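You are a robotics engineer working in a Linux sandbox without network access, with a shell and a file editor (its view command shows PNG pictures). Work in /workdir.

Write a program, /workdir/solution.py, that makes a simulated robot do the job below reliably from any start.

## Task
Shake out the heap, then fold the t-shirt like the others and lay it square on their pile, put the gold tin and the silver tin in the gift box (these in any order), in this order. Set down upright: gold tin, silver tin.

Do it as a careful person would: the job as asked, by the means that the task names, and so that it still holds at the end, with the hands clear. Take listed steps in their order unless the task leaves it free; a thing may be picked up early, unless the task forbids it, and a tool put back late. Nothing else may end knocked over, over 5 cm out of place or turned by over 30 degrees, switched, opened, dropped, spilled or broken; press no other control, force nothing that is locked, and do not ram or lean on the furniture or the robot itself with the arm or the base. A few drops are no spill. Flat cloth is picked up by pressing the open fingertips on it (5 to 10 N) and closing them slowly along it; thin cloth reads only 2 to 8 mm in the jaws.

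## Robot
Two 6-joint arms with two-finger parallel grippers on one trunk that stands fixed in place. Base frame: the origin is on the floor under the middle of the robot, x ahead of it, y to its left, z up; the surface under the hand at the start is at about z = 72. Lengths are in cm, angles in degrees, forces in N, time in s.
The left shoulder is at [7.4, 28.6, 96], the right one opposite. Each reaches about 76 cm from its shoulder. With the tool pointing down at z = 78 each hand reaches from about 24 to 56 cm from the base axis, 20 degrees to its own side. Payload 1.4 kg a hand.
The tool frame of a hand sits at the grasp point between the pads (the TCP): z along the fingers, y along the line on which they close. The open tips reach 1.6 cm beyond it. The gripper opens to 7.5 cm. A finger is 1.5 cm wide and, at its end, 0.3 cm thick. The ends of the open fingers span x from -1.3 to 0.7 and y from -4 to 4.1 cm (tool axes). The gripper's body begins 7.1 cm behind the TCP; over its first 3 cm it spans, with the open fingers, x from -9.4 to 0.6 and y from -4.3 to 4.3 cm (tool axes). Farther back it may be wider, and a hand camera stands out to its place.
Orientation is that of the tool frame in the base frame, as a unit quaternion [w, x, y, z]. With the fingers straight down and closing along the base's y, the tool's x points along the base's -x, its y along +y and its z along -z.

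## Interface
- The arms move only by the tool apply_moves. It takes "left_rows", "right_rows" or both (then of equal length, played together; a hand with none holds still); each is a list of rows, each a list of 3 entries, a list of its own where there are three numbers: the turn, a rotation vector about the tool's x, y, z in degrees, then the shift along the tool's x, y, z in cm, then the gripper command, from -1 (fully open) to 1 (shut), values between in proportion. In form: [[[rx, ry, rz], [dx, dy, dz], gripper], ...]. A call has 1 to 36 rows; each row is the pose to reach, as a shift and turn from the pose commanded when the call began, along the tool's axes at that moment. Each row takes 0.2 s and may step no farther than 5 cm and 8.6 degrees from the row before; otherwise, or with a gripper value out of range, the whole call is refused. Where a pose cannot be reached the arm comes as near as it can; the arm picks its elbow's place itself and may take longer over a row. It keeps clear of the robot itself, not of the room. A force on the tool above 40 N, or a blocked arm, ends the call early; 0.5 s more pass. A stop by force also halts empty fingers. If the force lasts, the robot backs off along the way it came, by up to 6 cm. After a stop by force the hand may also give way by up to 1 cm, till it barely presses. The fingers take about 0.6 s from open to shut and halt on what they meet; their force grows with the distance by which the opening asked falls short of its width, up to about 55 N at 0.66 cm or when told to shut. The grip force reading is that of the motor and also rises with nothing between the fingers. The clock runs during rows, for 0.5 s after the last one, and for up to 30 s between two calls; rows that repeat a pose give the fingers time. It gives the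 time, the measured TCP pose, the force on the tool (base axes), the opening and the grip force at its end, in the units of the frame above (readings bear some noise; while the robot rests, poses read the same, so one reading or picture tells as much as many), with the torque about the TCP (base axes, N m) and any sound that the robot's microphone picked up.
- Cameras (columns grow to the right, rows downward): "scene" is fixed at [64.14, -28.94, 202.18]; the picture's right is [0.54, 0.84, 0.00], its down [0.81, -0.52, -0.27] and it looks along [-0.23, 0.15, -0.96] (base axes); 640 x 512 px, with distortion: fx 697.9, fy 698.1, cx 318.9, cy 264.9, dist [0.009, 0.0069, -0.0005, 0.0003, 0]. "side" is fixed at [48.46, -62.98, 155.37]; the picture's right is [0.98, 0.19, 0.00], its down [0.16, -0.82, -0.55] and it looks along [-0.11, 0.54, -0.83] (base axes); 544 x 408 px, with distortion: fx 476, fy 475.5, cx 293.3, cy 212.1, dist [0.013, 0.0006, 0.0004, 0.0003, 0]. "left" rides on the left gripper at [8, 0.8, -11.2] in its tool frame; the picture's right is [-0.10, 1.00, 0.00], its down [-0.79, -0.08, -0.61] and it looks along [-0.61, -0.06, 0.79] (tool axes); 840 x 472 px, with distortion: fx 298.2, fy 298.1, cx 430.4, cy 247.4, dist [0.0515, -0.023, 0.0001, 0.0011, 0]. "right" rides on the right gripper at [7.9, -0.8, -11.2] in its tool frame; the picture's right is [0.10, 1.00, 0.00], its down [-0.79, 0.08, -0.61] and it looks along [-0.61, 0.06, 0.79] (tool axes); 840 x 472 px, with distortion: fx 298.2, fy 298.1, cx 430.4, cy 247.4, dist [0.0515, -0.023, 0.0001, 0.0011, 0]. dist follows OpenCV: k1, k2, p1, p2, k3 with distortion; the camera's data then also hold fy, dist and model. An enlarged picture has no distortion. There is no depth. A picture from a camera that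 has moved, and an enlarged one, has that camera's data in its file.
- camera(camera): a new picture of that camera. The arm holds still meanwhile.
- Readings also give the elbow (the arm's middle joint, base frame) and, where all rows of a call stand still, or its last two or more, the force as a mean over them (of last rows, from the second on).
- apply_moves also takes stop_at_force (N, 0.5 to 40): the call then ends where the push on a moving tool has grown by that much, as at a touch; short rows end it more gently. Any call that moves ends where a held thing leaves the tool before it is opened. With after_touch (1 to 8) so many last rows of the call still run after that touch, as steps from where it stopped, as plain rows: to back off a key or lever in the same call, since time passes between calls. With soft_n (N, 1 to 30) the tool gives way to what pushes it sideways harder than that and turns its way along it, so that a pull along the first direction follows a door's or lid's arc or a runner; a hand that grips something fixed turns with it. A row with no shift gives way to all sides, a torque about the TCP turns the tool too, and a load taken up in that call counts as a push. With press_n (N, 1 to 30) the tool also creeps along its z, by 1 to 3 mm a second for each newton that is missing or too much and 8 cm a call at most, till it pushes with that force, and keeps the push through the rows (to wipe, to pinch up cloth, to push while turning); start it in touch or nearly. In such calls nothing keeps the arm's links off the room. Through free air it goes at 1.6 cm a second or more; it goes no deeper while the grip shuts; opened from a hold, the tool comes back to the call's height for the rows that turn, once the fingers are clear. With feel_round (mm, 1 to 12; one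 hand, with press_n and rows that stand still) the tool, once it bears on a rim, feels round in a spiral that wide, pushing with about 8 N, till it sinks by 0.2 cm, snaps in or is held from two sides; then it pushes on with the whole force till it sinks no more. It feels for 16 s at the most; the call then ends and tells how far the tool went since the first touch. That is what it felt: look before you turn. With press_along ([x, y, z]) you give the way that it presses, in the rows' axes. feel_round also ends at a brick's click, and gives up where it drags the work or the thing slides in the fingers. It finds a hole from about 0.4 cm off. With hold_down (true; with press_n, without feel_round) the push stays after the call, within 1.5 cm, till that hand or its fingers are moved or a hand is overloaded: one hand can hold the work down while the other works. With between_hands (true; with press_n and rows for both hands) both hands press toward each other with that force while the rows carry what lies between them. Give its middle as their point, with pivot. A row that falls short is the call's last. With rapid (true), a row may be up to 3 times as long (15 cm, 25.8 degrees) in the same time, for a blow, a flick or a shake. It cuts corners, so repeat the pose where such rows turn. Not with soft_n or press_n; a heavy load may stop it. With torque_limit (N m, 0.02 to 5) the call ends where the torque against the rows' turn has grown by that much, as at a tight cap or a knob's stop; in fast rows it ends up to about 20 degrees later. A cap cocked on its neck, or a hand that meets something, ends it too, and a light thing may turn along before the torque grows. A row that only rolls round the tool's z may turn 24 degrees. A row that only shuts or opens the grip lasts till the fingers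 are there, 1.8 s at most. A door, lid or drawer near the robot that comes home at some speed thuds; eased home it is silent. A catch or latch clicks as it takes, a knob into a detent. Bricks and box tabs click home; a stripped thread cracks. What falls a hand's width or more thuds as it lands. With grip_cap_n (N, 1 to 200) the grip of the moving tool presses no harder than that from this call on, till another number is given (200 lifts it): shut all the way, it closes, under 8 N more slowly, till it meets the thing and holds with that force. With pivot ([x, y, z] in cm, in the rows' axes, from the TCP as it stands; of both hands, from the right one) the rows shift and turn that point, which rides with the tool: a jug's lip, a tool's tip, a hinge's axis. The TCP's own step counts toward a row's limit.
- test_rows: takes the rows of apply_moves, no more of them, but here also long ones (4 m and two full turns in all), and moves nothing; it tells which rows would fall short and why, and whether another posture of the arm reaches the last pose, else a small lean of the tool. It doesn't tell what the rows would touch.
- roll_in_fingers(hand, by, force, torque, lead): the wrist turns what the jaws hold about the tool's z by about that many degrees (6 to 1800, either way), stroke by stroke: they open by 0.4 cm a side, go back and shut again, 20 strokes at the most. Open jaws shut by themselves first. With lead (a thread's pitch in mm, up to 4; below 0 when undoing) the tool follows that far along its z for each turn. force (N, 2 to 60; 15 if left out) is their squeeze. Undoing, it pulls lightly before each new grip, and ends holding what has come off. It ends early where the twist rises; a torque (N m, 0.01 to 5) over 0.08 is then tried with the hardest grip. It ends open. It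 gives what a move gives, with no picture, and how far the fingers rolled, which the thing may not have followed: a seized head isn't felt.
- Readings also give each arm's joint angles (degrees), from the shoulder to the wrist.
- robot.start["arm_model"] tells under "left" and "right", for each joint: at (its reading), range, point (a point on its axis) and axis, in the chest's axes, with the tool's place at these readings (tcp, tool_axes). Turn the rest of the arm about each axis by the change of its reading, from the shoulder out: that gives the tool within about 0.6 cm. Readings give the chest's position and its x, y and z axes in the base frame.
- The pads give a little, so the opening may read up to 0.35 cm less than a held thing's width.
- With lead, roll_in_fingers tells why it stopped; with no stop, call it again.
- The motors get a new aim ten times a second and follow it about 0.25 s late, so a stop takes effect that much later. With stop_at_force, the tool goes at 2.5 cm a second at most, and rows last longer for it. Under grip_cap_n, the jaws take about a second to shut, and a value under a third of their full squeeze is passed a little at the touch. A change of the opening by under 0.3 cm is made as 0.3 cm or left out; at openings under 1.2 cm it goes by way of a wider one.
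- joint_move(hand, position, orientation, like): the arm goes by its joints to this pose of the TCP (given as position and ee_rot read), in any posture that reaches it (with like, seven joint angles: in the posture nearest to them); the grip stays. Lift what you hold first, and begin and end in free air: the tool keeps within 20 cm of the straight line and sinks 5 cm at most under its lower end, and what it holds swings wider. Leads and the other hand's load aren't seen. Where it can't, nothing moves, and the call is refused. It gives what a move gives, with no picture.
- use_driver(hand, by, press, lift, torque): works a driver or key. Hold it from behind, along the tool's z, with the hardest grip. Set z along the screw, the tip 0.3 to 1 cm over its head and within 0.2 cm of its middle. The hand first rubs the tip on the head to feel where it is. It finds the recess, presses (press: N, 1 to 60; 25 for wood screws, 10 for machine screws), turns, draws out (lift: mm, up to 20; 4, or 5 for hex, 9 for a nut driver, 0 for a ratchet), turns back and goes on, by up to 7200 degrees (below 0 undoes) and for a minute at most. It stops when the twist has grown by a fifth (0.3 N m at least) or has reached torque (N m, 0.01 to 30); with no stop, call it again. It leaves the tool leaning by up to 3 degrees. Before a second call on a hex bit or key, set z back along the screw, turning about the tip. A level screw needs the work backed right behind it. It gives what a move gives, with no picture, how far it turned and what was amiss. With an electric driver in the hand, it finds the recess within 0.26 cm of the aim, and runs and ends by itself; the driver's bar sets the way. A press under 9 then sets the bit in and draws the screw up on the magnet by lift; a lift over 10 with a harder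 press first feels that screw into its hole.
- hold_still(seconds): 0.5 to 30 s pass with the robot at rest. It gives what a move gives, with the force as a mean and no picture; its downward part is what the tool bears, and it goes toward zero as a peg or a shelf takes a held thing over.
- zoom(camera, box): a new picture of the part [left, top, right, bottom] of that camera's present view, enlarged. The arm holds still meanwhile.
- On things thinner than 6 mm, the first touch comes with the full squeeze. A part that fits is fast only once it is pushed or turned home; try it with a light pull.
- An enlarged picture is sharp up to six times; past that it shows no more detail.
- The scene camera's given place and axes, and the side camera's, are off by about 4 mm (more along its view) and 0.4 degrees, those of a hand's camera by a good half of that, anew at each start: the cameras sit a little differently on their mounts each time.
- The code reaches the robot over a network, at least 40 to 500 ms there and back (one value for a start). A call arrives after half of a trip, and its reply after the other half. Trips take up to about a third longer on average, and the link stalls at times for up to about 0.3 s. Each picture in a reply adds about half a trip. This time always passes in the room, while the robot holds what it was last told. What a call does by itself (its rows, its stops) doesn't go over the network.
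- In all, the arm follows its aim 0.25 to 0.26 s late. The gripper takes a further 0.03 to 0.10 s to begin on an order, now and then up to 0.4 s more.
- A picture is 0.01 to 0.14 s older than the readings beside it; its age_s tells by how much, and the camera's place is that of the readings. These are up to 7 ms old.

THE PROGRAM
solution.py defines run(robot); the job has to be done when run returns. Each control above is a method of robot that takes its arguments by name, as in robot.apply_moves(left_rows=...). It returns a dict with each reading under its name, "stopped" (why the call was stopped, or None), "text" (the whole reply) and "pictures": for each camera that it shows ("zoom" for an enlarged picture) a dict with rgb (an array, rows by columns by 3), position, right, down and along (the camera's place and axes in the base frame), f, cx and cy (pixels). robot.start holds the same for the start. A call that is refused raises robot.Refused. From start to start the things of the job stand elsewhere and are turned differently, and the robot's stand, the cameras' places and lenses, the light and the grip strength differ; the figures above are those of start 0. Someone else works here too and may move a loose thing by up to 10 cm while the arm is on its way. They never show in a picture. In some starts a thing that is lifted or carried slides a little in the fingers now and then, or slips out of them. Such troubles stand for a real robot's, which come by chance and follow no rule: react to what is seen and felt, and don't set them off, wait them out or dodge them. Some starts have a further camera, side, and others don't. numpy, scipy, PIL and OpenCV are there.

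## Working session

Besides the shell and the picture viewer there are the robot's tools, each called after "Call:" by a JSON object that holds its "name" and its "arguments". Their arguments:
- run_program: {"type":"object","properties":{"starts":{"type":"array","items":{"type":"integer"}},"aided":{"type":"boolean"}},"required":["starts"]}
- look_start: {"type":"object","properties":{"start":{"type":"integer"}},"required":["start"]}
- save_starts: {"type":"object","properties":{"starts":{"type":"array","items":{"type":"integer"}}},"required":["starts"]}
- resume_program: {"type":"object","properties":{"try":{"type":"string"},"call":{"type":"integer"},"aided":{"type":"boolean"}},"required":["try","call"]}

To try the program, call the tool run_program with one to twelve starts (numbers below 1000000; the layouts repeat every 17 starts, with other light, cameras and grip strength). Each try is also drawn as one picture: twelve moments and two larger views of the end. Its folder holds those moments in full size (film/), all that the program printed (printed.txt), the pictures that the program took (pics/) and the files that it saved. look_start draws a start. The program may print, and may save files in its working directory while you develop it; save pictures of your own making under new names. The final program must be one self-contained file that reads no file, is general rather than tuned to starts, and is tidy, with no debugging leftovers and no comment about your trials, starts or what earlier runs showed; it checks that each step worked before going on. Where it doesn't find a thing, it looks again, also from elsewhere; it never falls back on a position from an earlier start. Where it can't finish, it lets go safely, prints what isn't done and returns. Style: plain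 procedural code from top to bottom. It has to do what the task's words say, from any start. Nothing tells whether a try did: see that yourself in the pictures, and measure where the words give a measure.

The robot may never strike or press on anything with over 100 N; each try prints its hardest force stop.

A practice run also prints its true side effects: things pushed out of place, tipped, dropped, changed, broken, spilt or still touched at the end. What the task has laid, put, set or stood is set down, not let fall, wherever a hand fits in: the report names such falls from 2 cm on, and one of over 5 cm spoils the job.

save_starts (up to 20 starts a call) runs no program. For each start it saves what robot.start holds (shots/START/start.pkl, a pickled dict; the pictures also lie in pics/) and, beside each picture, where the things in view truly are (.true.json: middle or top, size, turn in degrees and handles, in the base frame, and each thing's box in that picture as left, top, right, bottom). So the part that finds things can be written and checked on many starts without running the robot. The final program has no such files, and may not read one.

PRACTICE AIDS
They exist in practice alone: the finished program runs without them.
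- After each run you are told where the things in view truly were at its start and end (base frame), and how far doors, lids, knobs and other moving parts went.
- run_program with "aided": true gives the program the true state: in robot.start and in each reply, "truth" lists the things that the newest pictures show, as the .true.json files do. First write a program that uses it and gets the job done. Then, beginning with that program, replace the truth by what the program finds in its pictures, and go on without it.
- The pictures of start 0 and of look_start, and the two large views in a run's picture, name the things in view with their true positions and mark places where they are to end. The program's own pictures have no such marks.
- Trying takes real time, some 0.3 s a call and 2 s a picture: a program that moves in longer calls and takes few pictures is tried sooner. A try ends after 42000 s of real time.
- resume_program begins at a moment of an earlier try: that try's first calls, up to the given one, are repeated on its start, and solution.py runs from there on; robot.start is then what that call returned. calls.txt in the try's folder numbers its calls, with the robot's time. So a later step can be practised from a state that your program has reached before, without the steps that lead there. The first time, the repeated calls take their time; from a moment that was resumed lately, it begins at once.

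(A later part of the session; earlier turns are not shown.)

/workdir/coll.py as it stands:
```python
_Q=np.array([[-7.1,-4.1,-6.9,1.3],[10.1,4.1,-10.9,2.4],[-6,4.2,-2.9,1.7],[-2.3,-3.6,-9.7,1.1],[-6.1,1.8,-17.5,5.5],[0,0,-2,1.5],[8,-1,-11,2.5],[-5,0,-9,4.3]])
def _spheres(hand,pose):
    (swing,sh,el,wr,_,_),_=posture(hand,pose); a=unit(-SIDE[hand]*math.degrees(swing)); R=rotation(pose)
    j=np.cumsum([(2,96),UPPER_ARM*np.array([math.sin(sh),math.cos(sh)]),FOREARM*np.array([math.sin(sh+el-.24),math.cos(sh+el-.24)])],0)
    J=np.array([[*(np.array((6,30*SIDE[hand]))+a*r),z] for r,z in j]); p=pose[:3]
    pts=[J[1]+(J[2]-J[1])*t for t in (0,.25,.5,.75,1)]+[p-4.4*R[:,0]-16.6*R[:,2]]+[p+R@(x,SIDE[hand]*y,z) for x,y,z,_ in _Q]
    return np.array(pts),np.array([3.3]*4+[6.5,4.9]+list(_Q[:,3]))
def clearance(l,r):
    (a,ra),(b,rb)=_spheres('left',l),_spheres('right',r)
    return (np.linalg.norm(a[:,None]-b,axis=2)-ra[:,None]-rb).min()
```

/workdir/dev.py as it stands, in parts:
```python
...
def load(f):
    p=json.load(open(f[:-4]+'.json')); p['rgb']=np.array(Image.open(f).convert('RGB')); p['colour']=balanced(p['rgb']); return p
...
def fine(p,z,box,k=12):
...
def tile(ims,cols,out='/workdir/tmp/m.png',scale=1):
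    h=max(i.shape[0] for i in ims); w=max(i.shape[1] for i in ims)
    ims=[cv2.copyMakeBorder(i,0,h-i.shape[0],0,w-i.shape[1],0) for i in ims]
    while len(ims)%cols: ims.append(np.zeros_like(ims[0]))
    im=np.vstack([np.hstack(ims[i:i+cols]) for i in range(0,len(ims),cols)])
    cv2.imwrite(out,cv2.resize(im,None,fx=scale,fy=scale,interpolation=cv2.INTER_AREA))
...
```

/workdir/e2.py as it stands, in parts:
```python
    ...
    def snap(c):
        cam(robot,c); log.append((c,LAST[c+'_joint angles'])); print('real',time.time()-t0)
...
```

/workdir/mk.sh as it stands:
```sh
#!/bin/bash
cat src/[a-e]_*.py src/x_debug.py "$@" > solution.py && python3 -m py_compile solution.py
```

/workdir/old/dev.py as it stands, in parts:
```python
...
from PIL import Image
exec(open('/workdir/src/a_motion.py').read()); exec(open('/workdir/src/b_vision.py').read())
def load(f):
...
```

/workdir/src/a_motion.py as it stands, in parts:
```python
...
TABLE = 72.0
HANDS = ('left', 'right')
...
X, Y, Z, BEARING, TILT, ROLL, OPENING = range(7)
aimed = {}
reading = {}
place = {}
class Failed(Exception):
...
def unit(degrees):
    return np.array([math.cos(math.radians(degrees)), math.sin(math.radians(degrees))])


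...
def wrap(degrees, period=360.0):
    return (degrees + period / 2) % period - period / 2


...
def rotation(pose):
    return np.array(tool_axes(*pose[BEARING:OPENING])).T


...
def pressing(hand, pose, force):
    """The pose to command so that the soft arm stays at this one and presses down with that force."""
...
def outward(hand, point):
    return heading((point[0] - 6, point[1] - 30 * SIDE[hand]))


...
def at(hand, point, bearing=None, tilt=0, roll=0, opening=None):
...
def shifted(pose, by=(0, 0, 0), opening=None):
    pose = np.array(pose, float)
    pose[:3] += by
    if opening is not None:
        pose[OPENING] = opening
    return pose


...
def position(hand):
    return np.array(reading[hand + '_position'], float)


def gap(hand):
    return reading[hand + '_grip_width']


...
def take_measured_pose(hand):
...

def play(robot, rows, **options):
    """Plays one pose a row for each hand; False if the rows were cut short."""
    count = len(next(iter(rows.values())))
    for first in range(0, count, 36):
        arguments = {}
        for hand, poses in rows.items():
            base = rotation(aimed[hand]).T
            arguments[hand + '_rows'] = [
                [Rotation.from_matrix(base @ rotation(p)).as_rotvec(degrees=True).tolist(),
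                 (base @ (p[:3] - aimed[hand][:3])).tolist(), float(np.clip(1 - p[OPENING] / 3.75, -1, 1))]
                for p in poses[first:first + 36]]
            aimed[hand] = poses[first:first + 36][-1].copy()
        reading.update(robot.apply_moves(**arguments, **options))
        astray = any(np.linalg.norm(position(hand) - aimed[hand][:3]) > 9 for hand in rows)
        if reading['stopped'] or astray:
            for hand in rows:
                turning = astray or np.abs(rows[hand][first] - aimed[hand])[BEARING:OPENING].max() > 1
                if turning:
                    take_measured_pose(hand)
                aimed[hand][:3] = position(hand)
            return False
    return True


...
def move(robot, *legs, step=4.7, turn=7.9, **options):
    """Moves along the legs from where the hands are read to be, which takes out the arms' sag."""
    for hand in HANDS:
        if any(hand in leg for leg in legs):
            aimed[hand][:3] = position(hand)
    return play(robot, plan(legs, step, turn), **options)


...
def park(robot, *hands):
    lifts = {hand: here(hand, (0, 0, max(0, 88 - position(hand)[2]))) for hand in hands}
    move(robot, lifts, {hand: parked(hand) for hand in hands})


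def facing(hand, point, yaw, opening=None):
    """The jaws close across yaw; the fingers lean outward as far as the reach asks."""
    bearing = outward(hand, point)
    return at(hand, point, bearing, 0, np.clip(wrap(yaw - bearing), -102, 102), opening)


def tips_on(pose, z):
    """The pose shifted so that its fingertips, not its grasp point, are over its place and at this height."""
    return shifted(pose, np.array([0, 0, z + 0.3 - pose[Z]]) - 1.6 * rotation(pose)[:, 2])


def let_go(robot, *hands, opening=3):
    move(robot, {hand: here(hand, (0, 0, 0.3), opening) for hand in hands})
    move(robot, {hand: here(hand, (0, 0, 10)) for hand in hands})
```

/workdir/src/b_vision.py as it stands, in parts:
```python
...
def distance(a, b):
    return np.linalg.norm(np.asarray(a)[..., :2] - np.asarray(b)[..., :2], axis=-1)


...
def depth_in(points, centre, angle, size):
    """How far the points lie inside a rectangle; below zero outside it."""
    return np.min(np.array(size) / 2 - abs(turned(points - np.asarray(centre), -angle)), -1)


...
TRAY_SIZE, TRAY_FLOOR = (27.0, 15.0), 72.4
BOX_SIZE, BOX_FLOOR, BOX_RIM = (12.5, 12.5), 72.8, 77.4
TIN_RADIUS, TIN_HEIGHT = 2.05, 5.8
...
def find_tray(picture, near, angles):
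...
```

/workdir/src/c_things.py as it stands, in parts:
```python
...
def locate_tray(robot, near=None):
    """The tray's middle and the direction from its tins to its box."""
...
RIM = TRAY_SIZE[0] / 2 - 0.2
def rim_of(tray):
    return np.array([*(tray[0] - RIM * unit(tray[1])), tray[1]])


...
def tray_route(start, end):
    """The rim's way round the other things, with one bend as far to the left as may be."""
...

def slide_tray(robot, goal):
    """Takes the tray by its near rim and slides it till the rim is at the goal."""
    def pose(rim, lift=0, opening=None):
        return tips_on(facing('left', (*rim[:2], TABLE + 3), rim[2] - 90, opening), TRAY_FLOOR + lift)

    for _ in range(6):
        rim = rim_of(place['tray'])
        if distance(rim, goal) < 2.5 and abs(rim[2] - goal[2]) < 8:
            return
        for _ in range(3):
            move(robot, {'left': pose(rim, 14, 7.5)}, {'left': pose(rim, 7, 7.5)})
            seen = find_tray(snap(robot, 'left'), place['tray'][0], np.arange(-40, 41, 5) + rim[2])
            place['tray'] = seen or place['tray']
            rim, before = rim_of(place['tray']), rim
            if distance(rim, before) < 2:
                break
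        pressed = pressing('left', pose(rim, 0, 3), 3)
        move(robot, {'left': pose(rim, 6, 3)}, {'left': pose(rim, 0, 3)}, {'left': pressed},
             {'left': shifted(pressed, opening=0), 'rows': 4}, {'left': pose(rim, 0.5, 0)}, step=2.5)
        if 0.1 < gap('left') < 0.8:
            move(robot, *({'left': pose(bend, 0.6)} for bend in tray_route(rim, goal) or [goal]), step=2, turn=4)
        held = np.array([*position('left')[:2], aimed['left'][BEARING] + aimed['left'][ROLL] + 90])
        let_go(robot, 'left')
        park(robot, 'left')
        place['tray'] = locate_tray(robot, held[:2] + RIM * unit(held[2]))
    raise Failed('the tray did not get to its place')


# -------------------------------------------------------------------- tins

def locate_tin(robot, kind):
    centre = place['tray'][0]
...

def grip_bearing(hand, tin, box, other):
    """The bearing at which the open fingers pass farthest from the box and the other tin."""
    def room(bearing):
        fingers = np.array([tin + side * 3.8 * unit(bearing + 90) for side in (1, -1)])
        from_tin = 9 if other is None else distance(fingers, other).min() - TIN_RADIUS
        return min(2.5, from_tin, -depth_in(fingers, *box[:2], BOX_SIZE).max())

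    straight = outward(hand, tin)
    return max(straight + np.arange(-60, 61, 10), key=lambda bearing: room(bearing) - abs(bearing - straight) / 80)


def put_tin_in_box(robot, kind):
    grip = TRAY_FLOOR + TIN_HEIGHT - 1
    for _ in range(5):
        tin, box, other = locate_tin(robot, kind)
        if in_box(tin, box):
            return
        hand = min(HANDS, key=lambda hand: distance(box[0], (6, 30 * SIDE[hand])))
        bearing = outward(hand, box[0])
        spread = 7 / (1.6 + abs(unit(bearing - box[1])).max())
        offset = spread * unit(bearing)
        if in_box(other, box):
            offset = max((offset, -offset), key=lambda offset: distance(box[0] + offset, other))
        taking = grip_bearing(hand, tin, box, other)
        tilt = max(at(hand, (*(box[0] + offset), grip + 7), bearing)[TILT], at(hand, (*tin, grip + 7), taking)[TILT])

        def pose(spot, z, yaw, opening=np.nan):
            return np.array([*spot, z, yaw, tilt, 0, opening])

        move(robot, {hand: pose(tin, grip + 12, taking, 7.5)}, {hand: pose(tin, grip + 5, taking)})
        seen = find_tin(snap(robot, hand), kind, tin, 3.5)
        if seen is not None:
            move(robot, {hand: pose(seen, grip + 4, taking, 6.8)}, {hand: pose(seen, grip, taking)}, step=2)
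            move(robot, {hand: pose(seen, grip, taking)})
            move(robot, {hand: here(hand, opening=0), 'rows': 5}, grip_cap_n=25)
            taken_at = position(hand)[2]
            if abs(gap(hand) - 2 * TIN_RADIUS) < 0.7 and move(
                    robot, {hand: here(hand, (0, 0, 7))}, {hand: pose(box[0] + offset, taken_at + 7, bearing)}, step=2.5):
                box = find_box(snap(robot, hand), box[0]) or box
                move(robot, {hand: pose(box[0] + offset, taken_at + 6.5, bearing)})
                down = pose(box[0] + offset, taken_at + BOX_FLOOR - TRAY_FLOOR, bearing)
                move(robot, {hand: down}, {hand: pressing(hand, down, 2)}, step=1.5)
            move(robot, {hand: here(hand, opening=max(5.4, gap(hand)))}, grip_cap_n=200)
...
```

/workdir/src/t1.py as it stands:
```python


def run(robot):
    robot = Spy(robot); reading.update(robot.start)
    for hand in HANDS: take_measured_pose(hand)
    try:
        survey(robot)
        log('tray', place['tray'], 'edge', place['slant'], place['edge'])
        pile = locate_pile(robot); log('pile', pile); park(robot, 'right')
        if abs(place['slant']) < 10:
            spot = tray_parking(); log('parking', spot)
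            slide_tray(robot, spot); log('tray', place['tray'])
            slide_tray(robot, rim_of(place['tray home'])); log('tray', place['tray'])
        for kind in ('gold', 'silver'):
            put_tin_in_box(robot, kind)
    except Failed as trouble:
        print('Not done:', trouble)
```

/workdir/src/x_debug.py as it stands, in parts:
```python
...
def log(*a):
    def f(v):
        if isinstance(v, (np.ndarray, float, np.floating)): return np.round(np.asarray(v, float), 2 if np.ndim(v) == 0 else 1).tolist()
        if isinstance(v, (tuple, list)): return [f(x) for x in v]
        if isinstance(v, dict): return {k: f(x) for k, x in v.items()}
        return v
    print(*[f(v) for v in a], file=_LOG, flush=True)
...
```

```bash
cd /workdir && python3 - <<'E'
s=open('src/a_motion.py').read()
a=s.index('def play(robot'); b=s.index('        reading.update(robot.apply_moves')
s=s[:a]+'''def as_rows(hand, poses):
    base = rotation(aimed[hand]).T
    return [[Rotation.from_matrix(base @ rotation(p)).as_rotvec(degrees=True).tolist(),
             (base @ (p[:3] - aimed[hand][:3])).tolist(), float(np.clip(1 - p[OPENING] / 3.75, -1, 1))] for p in poses]


def reaches(robot, hand, *poses):
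    rows = as_rows(hand, [shifted(pose, opening=aimed[hand][OPENING]) for pose in poses])
    return 'short' not in robot.test_rows(**{hand + '_rows': rows})['text']


def play(robot, rows, **options):
    """Plays one pose a row for each hand; False if the rows were cut short."""
    count = len(next(iter(rows.values())))
    for first in range(0, count, 36):
        arguments = {}
        for hand, poses in rows.items():
            arguments[hand + '_rows'] = as_rows(hand, poses[first:first + 36])
            aimed[hand] = poses[first:first + 36][-1].copy()
'''+s[b:]
s=s.replace("astray = any(np.linalg.norm(position(hand) - aimed[hand][:3]) > 9 for hand in rows)","""leeway = 3 if 'out of reach' in reading['text'] else 9
        astray = any(np.linalg.norm(position(hand) - aimed[hand][:3]) > leeway for hand in rows)""")
open('src/a_motion.py','w').write(s)

s=open('src/c_things.py').read()
a=s.index('def slide_tray'); b=s.index('# -------------------------------------------------------------------- tins')
s=s[:a]+'''def slide_tray(robot, goal):
    """Takes the tray by its near rim and slides it till the rim is at the goal."""
    def pose(rim, lift=0, opening=None):
        return tips_on(facing('left', (*rim[:2], TABLE + 3), rim[2] - 90, opening), TRAY_FLOOR + lift)

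    for _ in range(6):
        rim = start = rim_of(place['tray'])
        if distance(rim, goal) < 2.2 and abs(rim[2] - goal[2]) < 7:
            return
        for _ in range(3):
            move(robot, {'left': pose(rim, 14, 7.5)}, {'left': pose(rim, 7, 7.5)})
            seen = find_tray(snap(robot, 'left'), place['tray'][0], np.arange(-40, 41, 5) + rim[2])
            place['tray'] = seen or place['tray']
            rim, before = rim_of(place['tray']), rim
            if distance(rim, before) < 3:
                break
        end = goal + (rim - start) * (distance(rim, start) < 3)
        pressed = pressing('left', pose(rim, 0, 3), 3)
        move(robot, {'left': pose(rim, 6, 3)}, {'left': pose(rim, 0, 3)}, {'left': pressed},
             {'left': shifted(pressed, opening=0), 'rows': 4}, {'left': pose(rim, 0.5, 0)}, step=2.5)
        if 0.1 < gap('left') < 0.8:
            move(robot, *({'left': pose(bend + end - goal, 0.6)} for bend in tray_route(rim + goal - end, goal) or [goal]),
                 step=2, turn=4)
        held = np.array([*position('left')[:2], aimed['left'][BEARING] + aimed['left'][ROLL] + 90])
        let_go(robot, 'left')
        park(robot, 'left')
        place['tray'] = locate_tray(robot, held[:2] + RIM * unit(held[2]))
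    raise Failed('the tray did not get to its place')


'''+s[b:]
a=s.index('def grip_bearing'); b=s.index('def put_tin_in_box')
s=s[:a]+'''def grip_bearings(hand, tin, box, other):
    """Bearings, first those at which the open fingers pass farthest from the box and the other tin."""
    def room(bearing):
        fingers = np.array([tin + side * 3.8 * unit(bearing + 90) for side in (1, -1)])
        from_tin = 9 if other is None else distance(fingers, other).min() - TIN_RADIUS
        return min(2.5, from_tin, -depth_in(fingers, *box[:2], BOX_SIZE).max())

    straight = outward(hand, tin)
    return sorted(straight + np.arange(-100, 101, 10), key=lambda bearing: abs(bearing - straight) / 80 - room(bearing))


'''+s[b:]
s=s.replace('''        taking = grip_bearing(hand, tin, box, other)
''','''        bearings = grip_bearings(hand, tin, box, other)
        taking = next((b for b in bearings if reaches(robot, hand, at(hand, (*tin, grip - 1), b))), bearings[0])
''')
s=s.replace('''            move(robot, {hand: pose(seen, grip, taking)})
''','''        if seen is not None and np.linalg.norm(position(hand) - (*seen, grip)) < 1.3:
''')
open('src/c_things.py','w').write(s)
E
./mk.sh src/t1.py
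```

```text
(no output)
```

Call:
{"name": "run_program", "arguments": {"starts": [1,11,16,9,2], "aided": true}}

```text
start 1: the program ran to its end; ended at 124 s after 66 calls; force stops 0; side effects: none; picture: runs/031_start1/film.png
truly, at the start (base frame, cm): teal promo t-shirt middle [45.2, -38.9, 75.5], its own corners (two of the hem, then the upper outer ends) [[39.1, -41.4, 72.1], [44.2, -36.6, 72.1], [56.0, -39.9, 72.1], [47.5, -42.8, 72.1]], the middle of its top edge [46.7, -41.1, 79.6], 17% lying open; gold tin middle [34.0, 5.5, 75.3], turned -102.0 degrees; gift box top [46.5, -1.0, 72.8], turned -102.0 degrees; silver tin middle [32.5, -1.8, 75.3], turned -102.0 degrees; gift tray middle [40.6, 0.3, 72.5], turned -102.0 degrees; gift box middle [46.5, -1.0, 74.9], turned -102.0 degrees; barcode reader clear key middle [31.6, 28.8, 76.3], slid to -0.0 (shut 0.0, open 0.2); barcode reader middle [34.0, 29.0, 74.2], turned -30.0 degrees; barcode reader power key middle [33.0, 31.2, 76.3], slid to -0.0 (shut 0.0, open 0.2)
truly, at the end (base frame, cm): teal promo t-shirt middle [45.2, -38.9, 75.5], its own corners (two of the hem, then the upper outer ends) [[39.1, -41.4, 72.1], [44.2, -36.6, 72.1], [56.0, -39.9, 72.1], [47.5, -42.8, 72.1]], the middle of its top edge [46.7, -41.1, 79.6], 17% lying open; gold tin middle [49.9, 0.2, 75.7], turned -119.0 degrees; gift box top [48.5, -0.8, 72.8], turned -103.0 degrees; silver tin middle [45.7, -2.2, 75.7], turned -115.0 degrees; barcode reader power key middle [33.0, 31.2, 76.3], slid to -0.0 (shut 0.0, open 0.2); barcode reader clear key middle [31.6, 28.8, 76.3], slid to -0.0 (shut 0.0, open 0.2); barcode reader middle [34.0, 29.0, 74.2], turned -30.0 degrees; folded teal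 t-shirt middle [45.2, -72.7, 77.8], turned -89.0 degrees; strawberry wafer pack middle [52.0, 43.5, 73.1], turned -86.0 degrees; folded teal t-shirt middle [45.9, -72.1, 75.7], turned -88.0 degrees; folded teal t-shirt middle [45.0, -72.9, 73.6], turned -91.0 degrees; t-shirt board middle [45.2, -72.8, 72.3], turned -89.0 degrees
truly, parts that move: barcode reader clear key slides from 0 (shut) to 2 (open) mm: -0 at the start, -0 to -0 on the way, -0 at the end; barcode reader power key slides from 0 (shut) to 2 (open) mm: -0 at the start, -0 to -0 on the way, -0 at the end

start 11: the program ran to its end; ended at 162 s after 93 calls; force stops 0; side effects: none; picture: runs/031_start11/film.png
truly, at the start (base frame, cm): teal promo t-shirt middle [56.3, -47.1, 75.6], its own corners (two of the hem, then the upper outer ends) [[55.9, -54.5, 72.3], [54.2, -45.9, 74.0], [66.4, -45.6, 72.1], [48.6, -52.5, 72.1]], the middle of its top edge [61.1, -37.8, 72.3], 17% lying open; gold tin middle [42.8, -5.8, 75.3], turned -90.0 degrees; gift box top [56.3, -9.4, 72.8], turned -90.0 degrees; silver tin middle [42.8, -13.2, 75.3], turned -90.0 degrees; barcode reader clear key middle [41.6, 18.8, 76.3], slid to -0.0 (shut 0.0, open 0.2); barcode reader power key middle [43.0, 21.2, 76.3], slid to -0.0 (shut 0.0, open 0.2); barcode reader middle [44.0, 19.0, 74.2], turned -30.0 degrees; gift tray middle [50.3, -9.5, 72.5], turned -90.0 degrees; gift box middle [56.3, -9.4, 74.9], turned -90.0 degrees
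truly, at the end (base frame, cm): teal promo t-shirt middle [56.3, -47.1, 75.6], its own corners (two of the hem, then the upper outer ends) [[55.9, -54.5, 72.3], [54.2, -45.9, 74.0], [66.4, -45.6, 72.1], [48.6, -52.5, 72.1]], the middle of its top edge [61.1, -37.8, 72.3], 17% lying open; gold tin middle [59.2, -7.3, 75.7], turned -102.0 degrees; gift box top [56.2, -7.6, 72.8], turned -91.0 degrees; silver tin middle [53.8, -9.2, 75.7], turned -78.0 degrees; barcode reader power key middle [42.8, 21.2, 76.3], slid to -0.0 (shut 0.0, open 0.2); barcode reader clear key middle [41.3, 18.8, 76.3], slid to -0.0 (shut 0.0, open 0.2); barcode reader middle [43.8, 18.9, 74.2], turned -32.0 degrees
truly, parts that move: barcode reader clear key slides from 0 (shut) to 2 (open) mm: -0 at the start, -0 to -0 on the way, -0 at the end; barcode reader power key slides from 0 (shut) to 2 (open) mm: -0 at the start, -0 to -0 on the way, -0 at the end

start 16: the program ran to its end; ended at 87 s after 78 calls; force stops 0; side effects: none; picture: runs/031_start16/film.png
truly, at the start (base frame, cm): teal promo t-shirt middle [12.5, -56.5, 75.5], its own corners (two of the hem, then the upper outer ends) [[18.6, -59.1, 72.1], [11.6, -58.8, 72.1], [5.6, -48.1, 72.1], [13.6, -52.1, 72.1]], the middle of its top edge [13.0, -53.9, 79.7], 17% lying open; gold tin middle [27.4, -18.3, 75.3], turned -137.0 degrees; gift box top [33.8, -30.7, 72.8], turned -137.0 degrees; silver tin middle [21.9, -23.3, 75.3], turned -137.0 degrees; gift box middle [33.8, -30.7, 74.9], turned -137.0 degrees; gift tray middle [29.7, -26.3, 72.5], turned -137.0 degrees; barcode reader clear key middle [46.2, 1.6, 76.3], slid to -0.0 (shut 0.0, open 0.2); barcode reader power key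 middle [48.9, 2.3, 76.3], slid to -0.0 (shut 0.0, open 0.2); barcode reader middle [48.1, 0.0, 74.2], turned -75.0 degrees
truly, at the end (base frame, cm): teal promo t-shirt middle [12.5, -56.5, 75.5], its own corners (two of the hem, then the upper outer ends) [[18.6, -59.1, 72.1], [11.6, -58.8, 72.1], [5.6, -48.1, 72.1], [13.6, -52.1, 72.1]], the middle of its top edge [13.0, -53.9, 79.7], 17% lying open; gold tin middle [37.3, -30.5, 75.7], turned -168.0 degrees; gift box top [33.8, -30.7, 72.8], turned -137.0 degrees; silver tin middle [21.9, -23.3, 75.3], turned -137.0 degrees; gift box middle [33.8, -30.7, 74.9], turned -137.0 degrees; gift tray middle [29.7, -26.3, 72.5], turned -137.0 degrees
truly, parts that move: barcode reader clear key slides from 0 (shut) to 2 (open) mm: -0 at the start, -0 to -0 on the way, -0 at the end; barcode reader power key slides from 0 (shut) to 2 (open) mm: -0 at the start, -0 to -0 on the way, -0 at the end
Not done: the silver tin was not found

start 9: the program ran to its end; ended at 101 s after 57 calls; force stops 0; side effects: none; picture: runs/031_start9/film.png
truly, at the start (base frame, cm): teal promo t-shirt middle [40.2, -33.9, 75.5], its own corners (two of the hem, then the upper outer ends) [[34.1, -36.4, 72.1], [39.2, -31.6, 72.1], [51.0, -34.9, 72.1], [42.5, -37.8, 72.1]], the middle of its top edge [41.7, -36.1, 79.6], 17% lying open; gold tin middle [27.5, 11.6, 75.3], turned -81.0 degrees; gift box top [41.5, 10.0, 72.8], turned -81.0 degrees; silver tin middle [28.7, 4.3, 75.3], turned -81.0 degrees; barcode reader power key middle [28.0, 36.2, 76.3], slid to -0.0 (shut 0.0, open 0.2); barcode reader clear key middle [26.6, 33.8, 76.3], slid to -0.0 (shut 0.0, open 0.2); barcode reader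 middle [29.0, 34.0, 74.2], turned -30.0 degrees; strawberry wafer pack middle [47.0, 48.5, 73.1], turned -86.0 degrees; gift box middle [41.5, 10.0, 74.9], turned -81.0 degrees; gift tray middle [35.5, 9.1, 72.5], turned -81.0 degrees
truly, at the end (base frame, cm): teal promo t-shirt middle [40.2, -33.9, 75.5], its own corners (two of the hem, then the upper outer ends) [[34.1, -36.4, 72.1], [39.2, -31.6, 72.1], [51.0, -34.9, 72.1], [42.5, -37.8, 72.1]], the middle of its top edge [41.7, -36.1, 79.6], 17% lying open; gold tin middle [27.5, 11.6, 75.3], turned -81.0 degrees; gift box top [41.5, 10.0, 72.8], turned -81.0 degrees; silver tin middle [28.7, 4.3, 75.3], turned -81.0 degrees; barcode reader power key middle [28.0, 36.2, 76.3], slid to -0.0 (shut 0.0, open 0.2); barcode reader clear key middle [26.6, 33.8, 76.3], slid to -0.0 (shut 0.0, open 0.2); barcode reader middle [29.0, 34.0, 74.2], turned -30.0 degrees; folded teal t-shirt middle [41.8, -69.1, 77.8], turned -111.0 degrees; folded teal t-shirt middle [42.4, -69.0, 75.7], turned -110.0 degrees; folded teal t-shirt middle [41.6, -69.2, 73.6], turned -113.0 degrees; strawberry wafer pack middle [47.0, 48.5, 73.1], turned -86.0 degrees; t-shirt board middle [41.8, -69.2, 72.3], turned -111.0 degrees; gift box middle [41.5, 10.0, 74.9], turned -81.0 degrees; gift tray middle [35.5, 9.1, 72.5], turned -81.0 degrees
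truly, parts that move: barcode reader power key slides from 0 (shut) to 2 (open) mm: -0 at the start, -0 to -0 on the way, -0 at the end; barcode reader clear key slides from 0 (shut) to 2 (open) mm: -0 at the start, -0 to -0 on the way, -0 at the end
Not done: the tray did not get to its place

start 2: the program ran to its end; ended at 110 s after 62 calls; force stops 0; side effects: none; picture: runs/031_start2/film.png
truly, at the start (base frame, cm): teal promo t-shirt middle [46.3, -32.1, 75.6], its own corners (two of the hem, then the upper outer ends) [[45.9, -39.5, 72.2], [44.2, -30.9, 74.0], [56.4, -30.6, 72.1], [38.6, -37.5, 72.1]], the middle of its top edge [51.1, -22.8, 72.3], 17% lying open; gold tin middle [34.3, 10.2, 75.3], turned -102.0 degrees; gift box top [46.7, 3.7, 72.8], turned -102.0 degrees; silver tin middle [32.7, 3.0, 75.3], turned -102.0 degrees; barcode reader power key middle [33.0, 36.2, 76.3], slid to -0.0 (shut 0.0, open 0.2); barcode reader clear key middle [31.6, 33.8, 76.3], slid to -0.0 (shut 0.0, open 0.2); gift tray middle [40.9, 5.0, 72.5], turned -102.0 degrees; barcode reader middle [34.0, 34.0, 74.2], turned -30.0 degrees; gift box middle [46.7, 3.7, 74.9], turned -102.0 degrees; strawberry wafer pack middle [52.0, 48.5, 73.1], turned -86.0 degrees
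truly, at the end (base frame, cm): teal promo t-shirt middle [46.3, -32.1, 75.6], its own corners (two of the hem, then the upper outer ends) [[45.9, -39.5, 72.2], [44.2, -30.9, 74.0], [56.4, -30.6, 72.1], [38.6, -37.5, 72.1]], the middle of its top edge [51.1, -22.8, 72.3], 17% lying open; gold tin middle [49.2, 3.0, 75.7], turned -81.0 degrees; gift box top [47.0, 4.6, 72.8], turned -100.0 degrees; silver tin middle [45.2, 5.9, 75.7], turned -90.0 degrees; barcode reader power key middle [33.0, 36.2, 76.3], slid to -0.0 (shut 0.0, open 0.2); barcode reader clear key middle [31.6, 33.8, 76.3], slid to -0.0 (shut 0.0, open 0.2); barcode reader middle [34.0, 34.0, 74.2], turned -30.0 degrees; folded teal t-shirt middle [46.0, -60.1, 77.8], turned -111.0 degrees; folded teal t-shirt middle [46.5, -59.9, 75.7], turned -110.0 degrees; folded teal t-shirt middle [45.8, -60.1, 73.6], turned -113.0 degrees; t-shirt board middle [46.0, -60.2, 72.3], turned -111.0 degrees; strawberry wafer pack middle [52.0, 48.5, 73.1], turned -86.0 degrees
truly, parts that move: barcode reader power key slides from 0 (shut) to 2 (open) mm: -0 at the start, -0 to -0 on the way, -0 at the end; barcode reader clear key slides from 0 (shut) to 2 (open) mm: -0 at the start, -0 to -0 on the way, -0 at the end
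```

```bash
cd /workdir && cut -c1-260 runs/031_start9/log.txt | sed -n 17,27p; echo; grep -h "^pile\|^parking" runs/031_start*/log.txt; cut -c1-130 runs/031_start11/log.txt | sed -n 18,58p | grep -v "let_go\|park"; cut -c1-200 runs/031_start16/log.txt | sed -n 40,80p | grep -v test_rows | head -12; ls runs/031_start11/pics | tr '\n' ' '
```

```text
15 park t=18/20 r 22.0,-54.0,100.0,-56,8,0 e0.3,-0.5,-0.8 1° F0,-1,1 w7.51
parking [58.5, 30.0, 0.0]
16 slide_tray t=22/23 l 22.6,7.3,81.3,-54,0,-28 e-0.0,0.1,0.4 1° F0,0,0 w7.51
    TEXT  left hand out of reach, approached as far as the arm can: row 17 (row 17: the arm would meet the robot's body; short by 0.7 cm and 0.0 degrees)
17 slide_tray left
18 slide_tray t=25/26 l 22.6,7.3,74.8,-54,0,-28 e-0.0,0.2,6.7 1° F1,-0,-0 w3.04
    TEXT  left hand out of reach, approached as far as the arm can: row 1 (row 1: the arm would meet the robot's body; short by 1.3 cm and 0.0 degrees)
19 let_go<slide_tray t=26/26 l 22.6,7.5,81.8,-81,0,0 e-0.0,0.0,-0.3 1° F1,0,-0 w3.04
20 let_go<slide_tray t=27/27 l 22.5,7.5,91.6,-81,0,0 e-0.1,0.2,-0.6 2° F0,-0,-1 w3.04
21 park<slide_tray t=31/30 l 26.0,42.0,100.0,31,6,0 e0.2,-0.7,0.9 1° F-1,-1,-0 w3.04
22 locate_tray<slide_tray scene [[34, -36, 72], [39, -32, 72], [51, -35, 72], [42, -38, 72]] neck [41.7, -36.1, 79.6] open 0.17

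pile [[46.0, -69.2], 87.5, 0.46]
parking [58.5, 25.5, 0.0]
pile [[55.5, -72.2], -74.5, 0.52]
parking [55.5, 13.5, 0.0]
pile [[-15.5, -77.2], -29.5, 0.6]
pile [[46.5, -57.8], 68.0, 0.55]
parking [58.5, 30.0, 0.0]
pile [[42.2, -71.8], -18.5, 0.63]
parking [58.5, 30.0, 0.0]
16 slide_tray t=21/22 l 36.8,-10.0,81.3,-52,10,-38 e0.7,-0.0,1.2 2° F-0,1,0 w7.49
17 slide_tray left
18 slide_tray t=25/27 l 35.5,-11.3,74.8,-54,10,-36 e0.3,-0.4,-0.1 2° F3,-3,3 w0.29
19 slide_tray t=29/32 l 54.1,12.3,74.9,-20,6,-70 e-1.1,-1.6,-0.5 4° F-1,-2,0 w0.26
23 locate_tray<slide_tray scene [[56, -54, 72], [54, -46, 74], [66, -46, 72], [49, -52, 72]] neck [61.1, -37.8, 72.3] open 0.17
24 slide_tray t=41/40 l 52.9,10.6,81.3,-22,4,-70 e0.0,-0.1,0.9 1° F0,-1,0 w7.25
25 slide_tray left
26 slide_tray t=45/45 l 52.9,10.6,74.8,-22,4,-70 e0.3,-0.1,-0.5 1° F-1,0,1 w0.26
27 slide_tray t=46/46 l 55.3,13.6,74.9,-18,8,-72 e-1.3,-0.7,-0.5 2° F3,-2,1 w0.26
31 locate_tray<slide_tray scene [[56, -54, 72], [54, -46, 74], [66, -46, 72], [49, -52, 72]] neck [61.1, -37.8, 72.3] open 0.17
tray [[67.0, 12.5], -1.5, 0.51]
32 slide_tray t=58/54 l 53.6,12.9,81.3,-20,4,-72 e-0.2,-0.0,1.3 1° F-1,-1,1 w7.49
33 slide_tray left
34 slide_tray t=62/59 l 53.6,12.9,74.8,-20,4,-72 e0.5,-0.1,-0.5 2° F4,-0,2 w0.26
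35 slide_tray t=66/63 l 36.8,-10.0,74.9,-52,10,-38 e-0.4,1.3,-0.2 2° F-1,2,0 w0.26
39 locate_tray<slide_tray scene [[56, -54, 72], [54, -46, 74], [66, -46, 72], [49, -52, 72]] neck [61.1, -37.8, 72.3] open 0.17
40 slide_tray t=78/72 l 37.6,-7.3,81.3,-50,4,-42 e0.6,0.1,1.3 2° F-0,2,-0 w7.25
41 slide_tray left
42 slide_tray t=81/77 l 36.3,-8.6,74.8,-52,6,-38 e0.3,-0.3,-0.3 2° F2,-2,1 w0.26
43 slide_tray t=83/78 l 35.5,-11.4,74.9,-54,10,-34 e0.1,1.6,-0.4 3° F2,3,0 w0.26
47 locate_tray<slide_tray scene [[56, -54, 72], [54, -46, 74], [66, -46, 72], [49, -52, 72]] neck [61.1, -37.8, 72.3] open 0.17
tray [[50.2, -8.2], 0.0, 0.65]
48 locate_tin<put_tin_in_box scene [[56, -54, 72], [54, -46, 74], [66, -46, 72], [49, -52, 72]] neck [61.1, -37.8, 72.3] open 0.17
49 reaches<<genexpr> test_rows
50 put_tin_in_box t=95/88 r 43.1,-4.8,82.2,34,30,0 e0.1,0.6,1.1 1° F1,1,-0 w7.49
51 put_tin_in_box right
52 put_tin_in_box t=97/90 r 43.4,-4.0,77.2,34,30,0 e0.0,0.0,-0.1 1° F0,0,1 w6.76
53 put_tin_in_box t=100/92 r 43.4,-4.0,77.1,34,30,0 e-0.0,0.2,-0.0 1° F0,-0,2 w4.03
42 put_tin_in_box t=56/58 r 20.8,-22.9,82.2,46,0,0 e0.2,0.3,0.5 1° F1,1,0 w7.32
43 put_tin_in_box right
44 put_tin_in_box t=57/60 r 21.2,-23.2,77.2,46,0,0 e0.0,0.0,3.6 1° F-1,0,0 w6.83
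    TEXT  right hand out of reach, approached as far as the arm can: row 2 (row 2: the arm would meet the robot's body; short by 0.8 cm and 0.0 degrees)
45 park<put_tin_in_box t=61/62 r 22.0,-54.0,100.0,-56,8,0 e-0.1,-0.2,-0.8 1° F-0,-0,0 w6.83
46 locate_tin<put_tin_in_box scene [[19, -59, 72], [12, -59, 72], [6, -48, 72], [14, -52, 72]] neck [13.0, -53.9, 79.7] open 0.17
68 put_tin_in_box t=70/71 r 20.8,-22.9,82.2,26,0,0 e0.1,0.1,5.9 1° F-0,0,0 w7.42
    TEXT  right hand out of reach, approached as far as the arm can: row 12 (row 12: the arm would meet the robot's body; short by 1.8 cm and 0.0 degrees)
69 put_tin_in_box right
70 put_tin_in_box t=71/72 r 21.1,-23.0,77.2,26,0,0 e-0.3,0.2,10.9 1° F-1,0,0 w7.42
    TEXT  right hand out of reach, approached as far as the arm can: row 1 (row 1: the arm would meet the robot's body; short by 1.7 cm and 0.0 degrees)
71 park<put_tin_in_box t=72/73 r 22.0,-54.0,100.0,-56,8,0 e-1.2,31.1,-11.9 82° F-0,-0,1 w6.83
000_left.json 000_left.png 000_right.json 000_right.png 000_scene.json 000_scene.png 000_side.json 000_side.png 002_scene.json 002_scene.png 003_scene.json 003_scene.png 004_scene.json 004_scene.png 005_side.json 005_side.png 007_left.json 007_left.png 009_left.json 009_left.png 013_right.json 013_right.png 015_right.json 015_right.png 019_left.json 019_left.png 028_scene.json 028_scene.png 031_left.json 031_left.png 039_scene.json 039_scene.png 041_left.json 041_left.png 050_scene.json 050_scene.png 053_left.json 053_left.png 061_scene.json 061_scene.png 062_scene.json 062_scene.png 065_right.json 065_right.png 071_right.json 071_right.png 078_scene.json 078_scene.png 079_scene.json 079_scene.png 082_right.json 082_right.png 086_scene.json 086_scene.png 089_right.json 089_right.png 093_scene.json 093_scene.png 096_right.json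 096_right.png 100_scene.json 100_scene.png 103_right.json 103_right.png 108_right.json 108_right.png 115_scene.json 115_scene.png 
```

```bash
cd /workdir && cat > src/t2.py <<'E'


def run(robot):
    import re
    reading.update(robot.start)
    for hand in HANDS: take_measured_pose(hand)
    park(robot, *HANDS); move(robot, {'right': at('right', (36, -25, 95))})
    for tilt in (0, -12, -25):
        for z in (74.5, 78, 83, 88, 96):
            out = []
            for y in (-45, -33, -20, -7, 5):
                cell = []
                for yaw in (-90, -45, 0, 45, 90):
                    xs = np.arange(30, 12, -0.5)
                    P = []
                    for x in xs:
                        b = outward('right', (x, y))
                        P.append(np.array([x, y, z, b, tilt, wrap(yaw - b), 3.]))
                    t = robot.test_rows(right_rows=as_rows('right', P))['text']
                    m = re.search(r'row (\d+): ([^;]*)', t)
                    cell.append('<13' if not m else '%.0f%s' % (xs[int(m.group(1)) - 1] + 0.5, 'b' if 'body' in m.group(2) else 'j'))
                out.append(' '.join(cell))
            log('t', tilt, 'z', z, ' | '.join(out))
    log(t)
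E
./mk.sh src/t2.py; python3 - <<'E'
exec(open('/workdir/dev.py').read())
ims=[]
for f in ('082','089','096','103'):
    p=load(f'/workdir/runs/031_start11/pics/{f}_right.png'); ims.append(cv2.resize(p['rgb'][:,:,::-1],None,fx=0.55,fy=0.55))
for f in ('082','089','096','103'):
    p=load(f'/workdir/runs/031_start11/pics/{f}_right.png'); ims.append(fine(p,78.2,(34,54,-22,0),12))
for f in ('013','015'):
    p=load(f'/workdir/runs/031_start11/pics/{f}_right.png'); ims.append(cv2.resize(p['rgb'][:,:,::-1],None,fx=0.55,fy=0.55)); ims.append(fine(p,78.8,(35,78,-95,-50),6))
tile(ims,4)
E
```

```text
(no output)
```

Call:
{"name": "run_program", "arguments": {"starts": [9], "aided": true}}

```text
start 9: the program ran to its end; ended at 107 s after 377 calls; force stops 0; side effects: none; picture: runs/032_start9/film.png
truly, at the start (base frame, cm): teal promo t-shirt middle [40.2, -33.9, 75.5], its own corners (two of the hem, then the upper outer ends) [[34.1, -36.4, 72.1], [39.2, -31.6, 72.1], [51.0, -34.9, 72.1], [42.5, -37.8, 72.1]], the middle of its top edge [41.7, -36.1, 79.6], 17% lying open; gold tin middle [27.5, 11.6, 75.3], turned -81.0 degrees; gift box top [41.5, 10.0, 72.8], turned -81.0 degrees; silver tin middle [28.7, 4.3, 75.3], turned -81.0 degrees; barcode reader power key middle [28.0, 36.2, 76.3], slid to -0.0 (shut 0.0, open 0.2); barcode reader clear key middle [26.6, 33.8, 76.3], slid to -0.0 (shut 0.0, open 0.2); barcode reader middle [29.0, 34.0, 74.2], turned -30.0 degrees; strawberry wafer pack middle [47.0, 48.5, 73.1], turned -86.0 degrees; gift box middle [41.5, 10.0, 74.9], turned -81.0 degrees; gift tray middle [35.5, 9.1, 72.5], turned -81.0 degrees
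truly, at the end (base frame, cm): teal promo t-shirt middle [40.2, -33.9, 75.5], its own corners (two of the hem, then the upper outer ends) [[34.1, -36.4, 72.1], [39.2, -31.6, 72.1], [51.0, -34.9, 72.1], [42.5, -37.8, 72.1]], the middle of its top edge [41.7, -36.1, 79.6], 17% lying open; gold tin middle [27.5, 11.6, 75.3], turned -81.0 degrees; gift box top [41.5, 10.0, 72.8], turned -81.0 degrees; silver tin middle [28.7, 4.3, 75.3], turned -81.0 degrees; barcode reader power key middle [28.0, 36.2, 76.3], slid to -0.0 (shut 0.0, open 0.2); barcode reader clear key middle [26.6, 33.8, 76.3], slid to -0.0 (shut 0.0, open 0.2); barcode reader middle [29.0, 34.0, 74.2], turned -30.0 degrees; strawberry wafer pack middle [47.0, 48.5, 73.1], turned -86.0 degrees; gift tray middle [35.5, 9.1, 72.5], turned -81.0 degrees; gift box middle [41.5, 10.0, 74.9], turned -81.0 degrees
truly, parts that move: barcode reader power key slides from 0 (shut) to 2 (open) mm: -0 at the start, -0 to -0 on the way, -0 at the end; barcode reader clear key slides from 0 (shut) to 2 (open) mm: -0 at the start, -0 to -0 on the way, -0 at the end
```

```bash
cd /workdir && cut -c1-400 runs/032_start9/log.txt
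```

```text
t 0 z 74.5 18b 24b 17b 21b 26j | 22b 24b 26b 23b 22b | 22b 24b 26b 23b 22b | 30j 24b 26b 23b 22b | 30j 23b 25b 22b 23b
t 0 z 78 <13 15b 17b 21b 26j | 22b 21b 20b 21b 22b | 22b 21b 17b 21b 22b | 30j 21b 17b 22b 23b | 30j 21b 17b 22b 23b
t 0 z 83 <13 14b 17b 20b 26j | 22b 20b 22b 20b 22b | 22b 20b 17b 20b 22b | 30j 20b 17b 20b 22b | 30j 20b 17b 20b 22b
t 0 z 88 <13 <13 <13 <13 26j | 18b 18b 21b 18b 19b | 19b 15b <13 18b 14b | 30j <13 <13 <13 <13 | 30j <13 <13 <13 <13
t 0 z 96 <13 <13 <13 <13 26j | 16b 13b 14b 16b 17b | 16b <13 <13 <13 <13 | 30j <13 <13 <13 <13 | 30j <13 <13 30j 30j
t -12 z 74.5 <13 14b 16b 20b 27j | 22b 20b 18b 20b 22b | 22b 21b 16b 20b 22b | 30j 22b 16b 20b 22b | 30j 23b 17b 21b 22b
t -12 z 78 <13 14b 17b 20b 27j | 22b 20b 17b 20b 22b | 22b 20b 17b 20b 22b | 30j 20b 17b 20b 22b | 30j 20b 17b 21b 22b
t -12 z 83 <13 14b 17b 20b 28j | 20b 20b 18b 20b 20b | 20b 20b 18b 20b 21b | 30j 20b 17b 20b 21b | 30j 20b 17b 20b 21b
t -12 z 88 <13 <13 <13 <13 28j | 17b 16b 18b 16b 18b | 18j 14b <13 15b 14b | 30j <13 <13 <13 <13 | 30j 13j 30j 30j 30j
t -12 z 96 <13 <13 <13 <13 28j | 16b 13b 14b 16b 18j | 18j <13 <13 <13 <13 | 30j <13 30j 30j 30j | 30j 30j 30j 30j 30j
t -25 z 74.5 <13 <13 16b 20b 28j | 20b 19b 15b 19b 20b | 20b 20b 16b 20b 21b | 30j 22b 16b 20b 22b | 30j 22b 30j 30j 30j
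t -25 z 78 <13 14b 17b 20b 28j | 20b 20b 16b 20b 20b | 20b 20b 17b 20b 21b | 30j 20b 17b 20b 22b | 30j 30j 30j 30j 30j
t -25 z 83 <13 14b 17b 20b 28j | 20b 20b 18b 20b 20b | 20b 20b 18b 20b 21b | 30j 20b 18b 20b 21b | 30j 30j 30j 30j 30j
t -25 z 88 <13 <13 <13 <13 28j | 16b 14b 16b 15b 16b | 19j 15b 17b <13 14b | 30j 14b 30j 30j 30j | 30j 30j 30j 30j 30j
t -25 z 96 30j 30j 30j 30j 30j | 30j 30j 30j 30j 30j | 30j 30j 30j 30j 30j | 30j 30j 30j 30j 30j | 30j 30j 30j 30j 30j
right hand would fall short: row 1, 2, 3, 4, 5, 6, 7, 8, 9, 10, 11, 12, 13, 14, 15, 16, 17, 18, 19, 20, 21, 22, 23, 24, 25, 26, 27, 28, 29, 30, 31, 32, 33, 34, 35, 36 (row 1: joint 4 at its end (1 is at the shoulder); short by 17.5 cm and 48.0 degrees; no clear posture reaches the last pose from here; it does with the tool turned by [30.0, 0.0, -2.0] degrees about the base axes)
```

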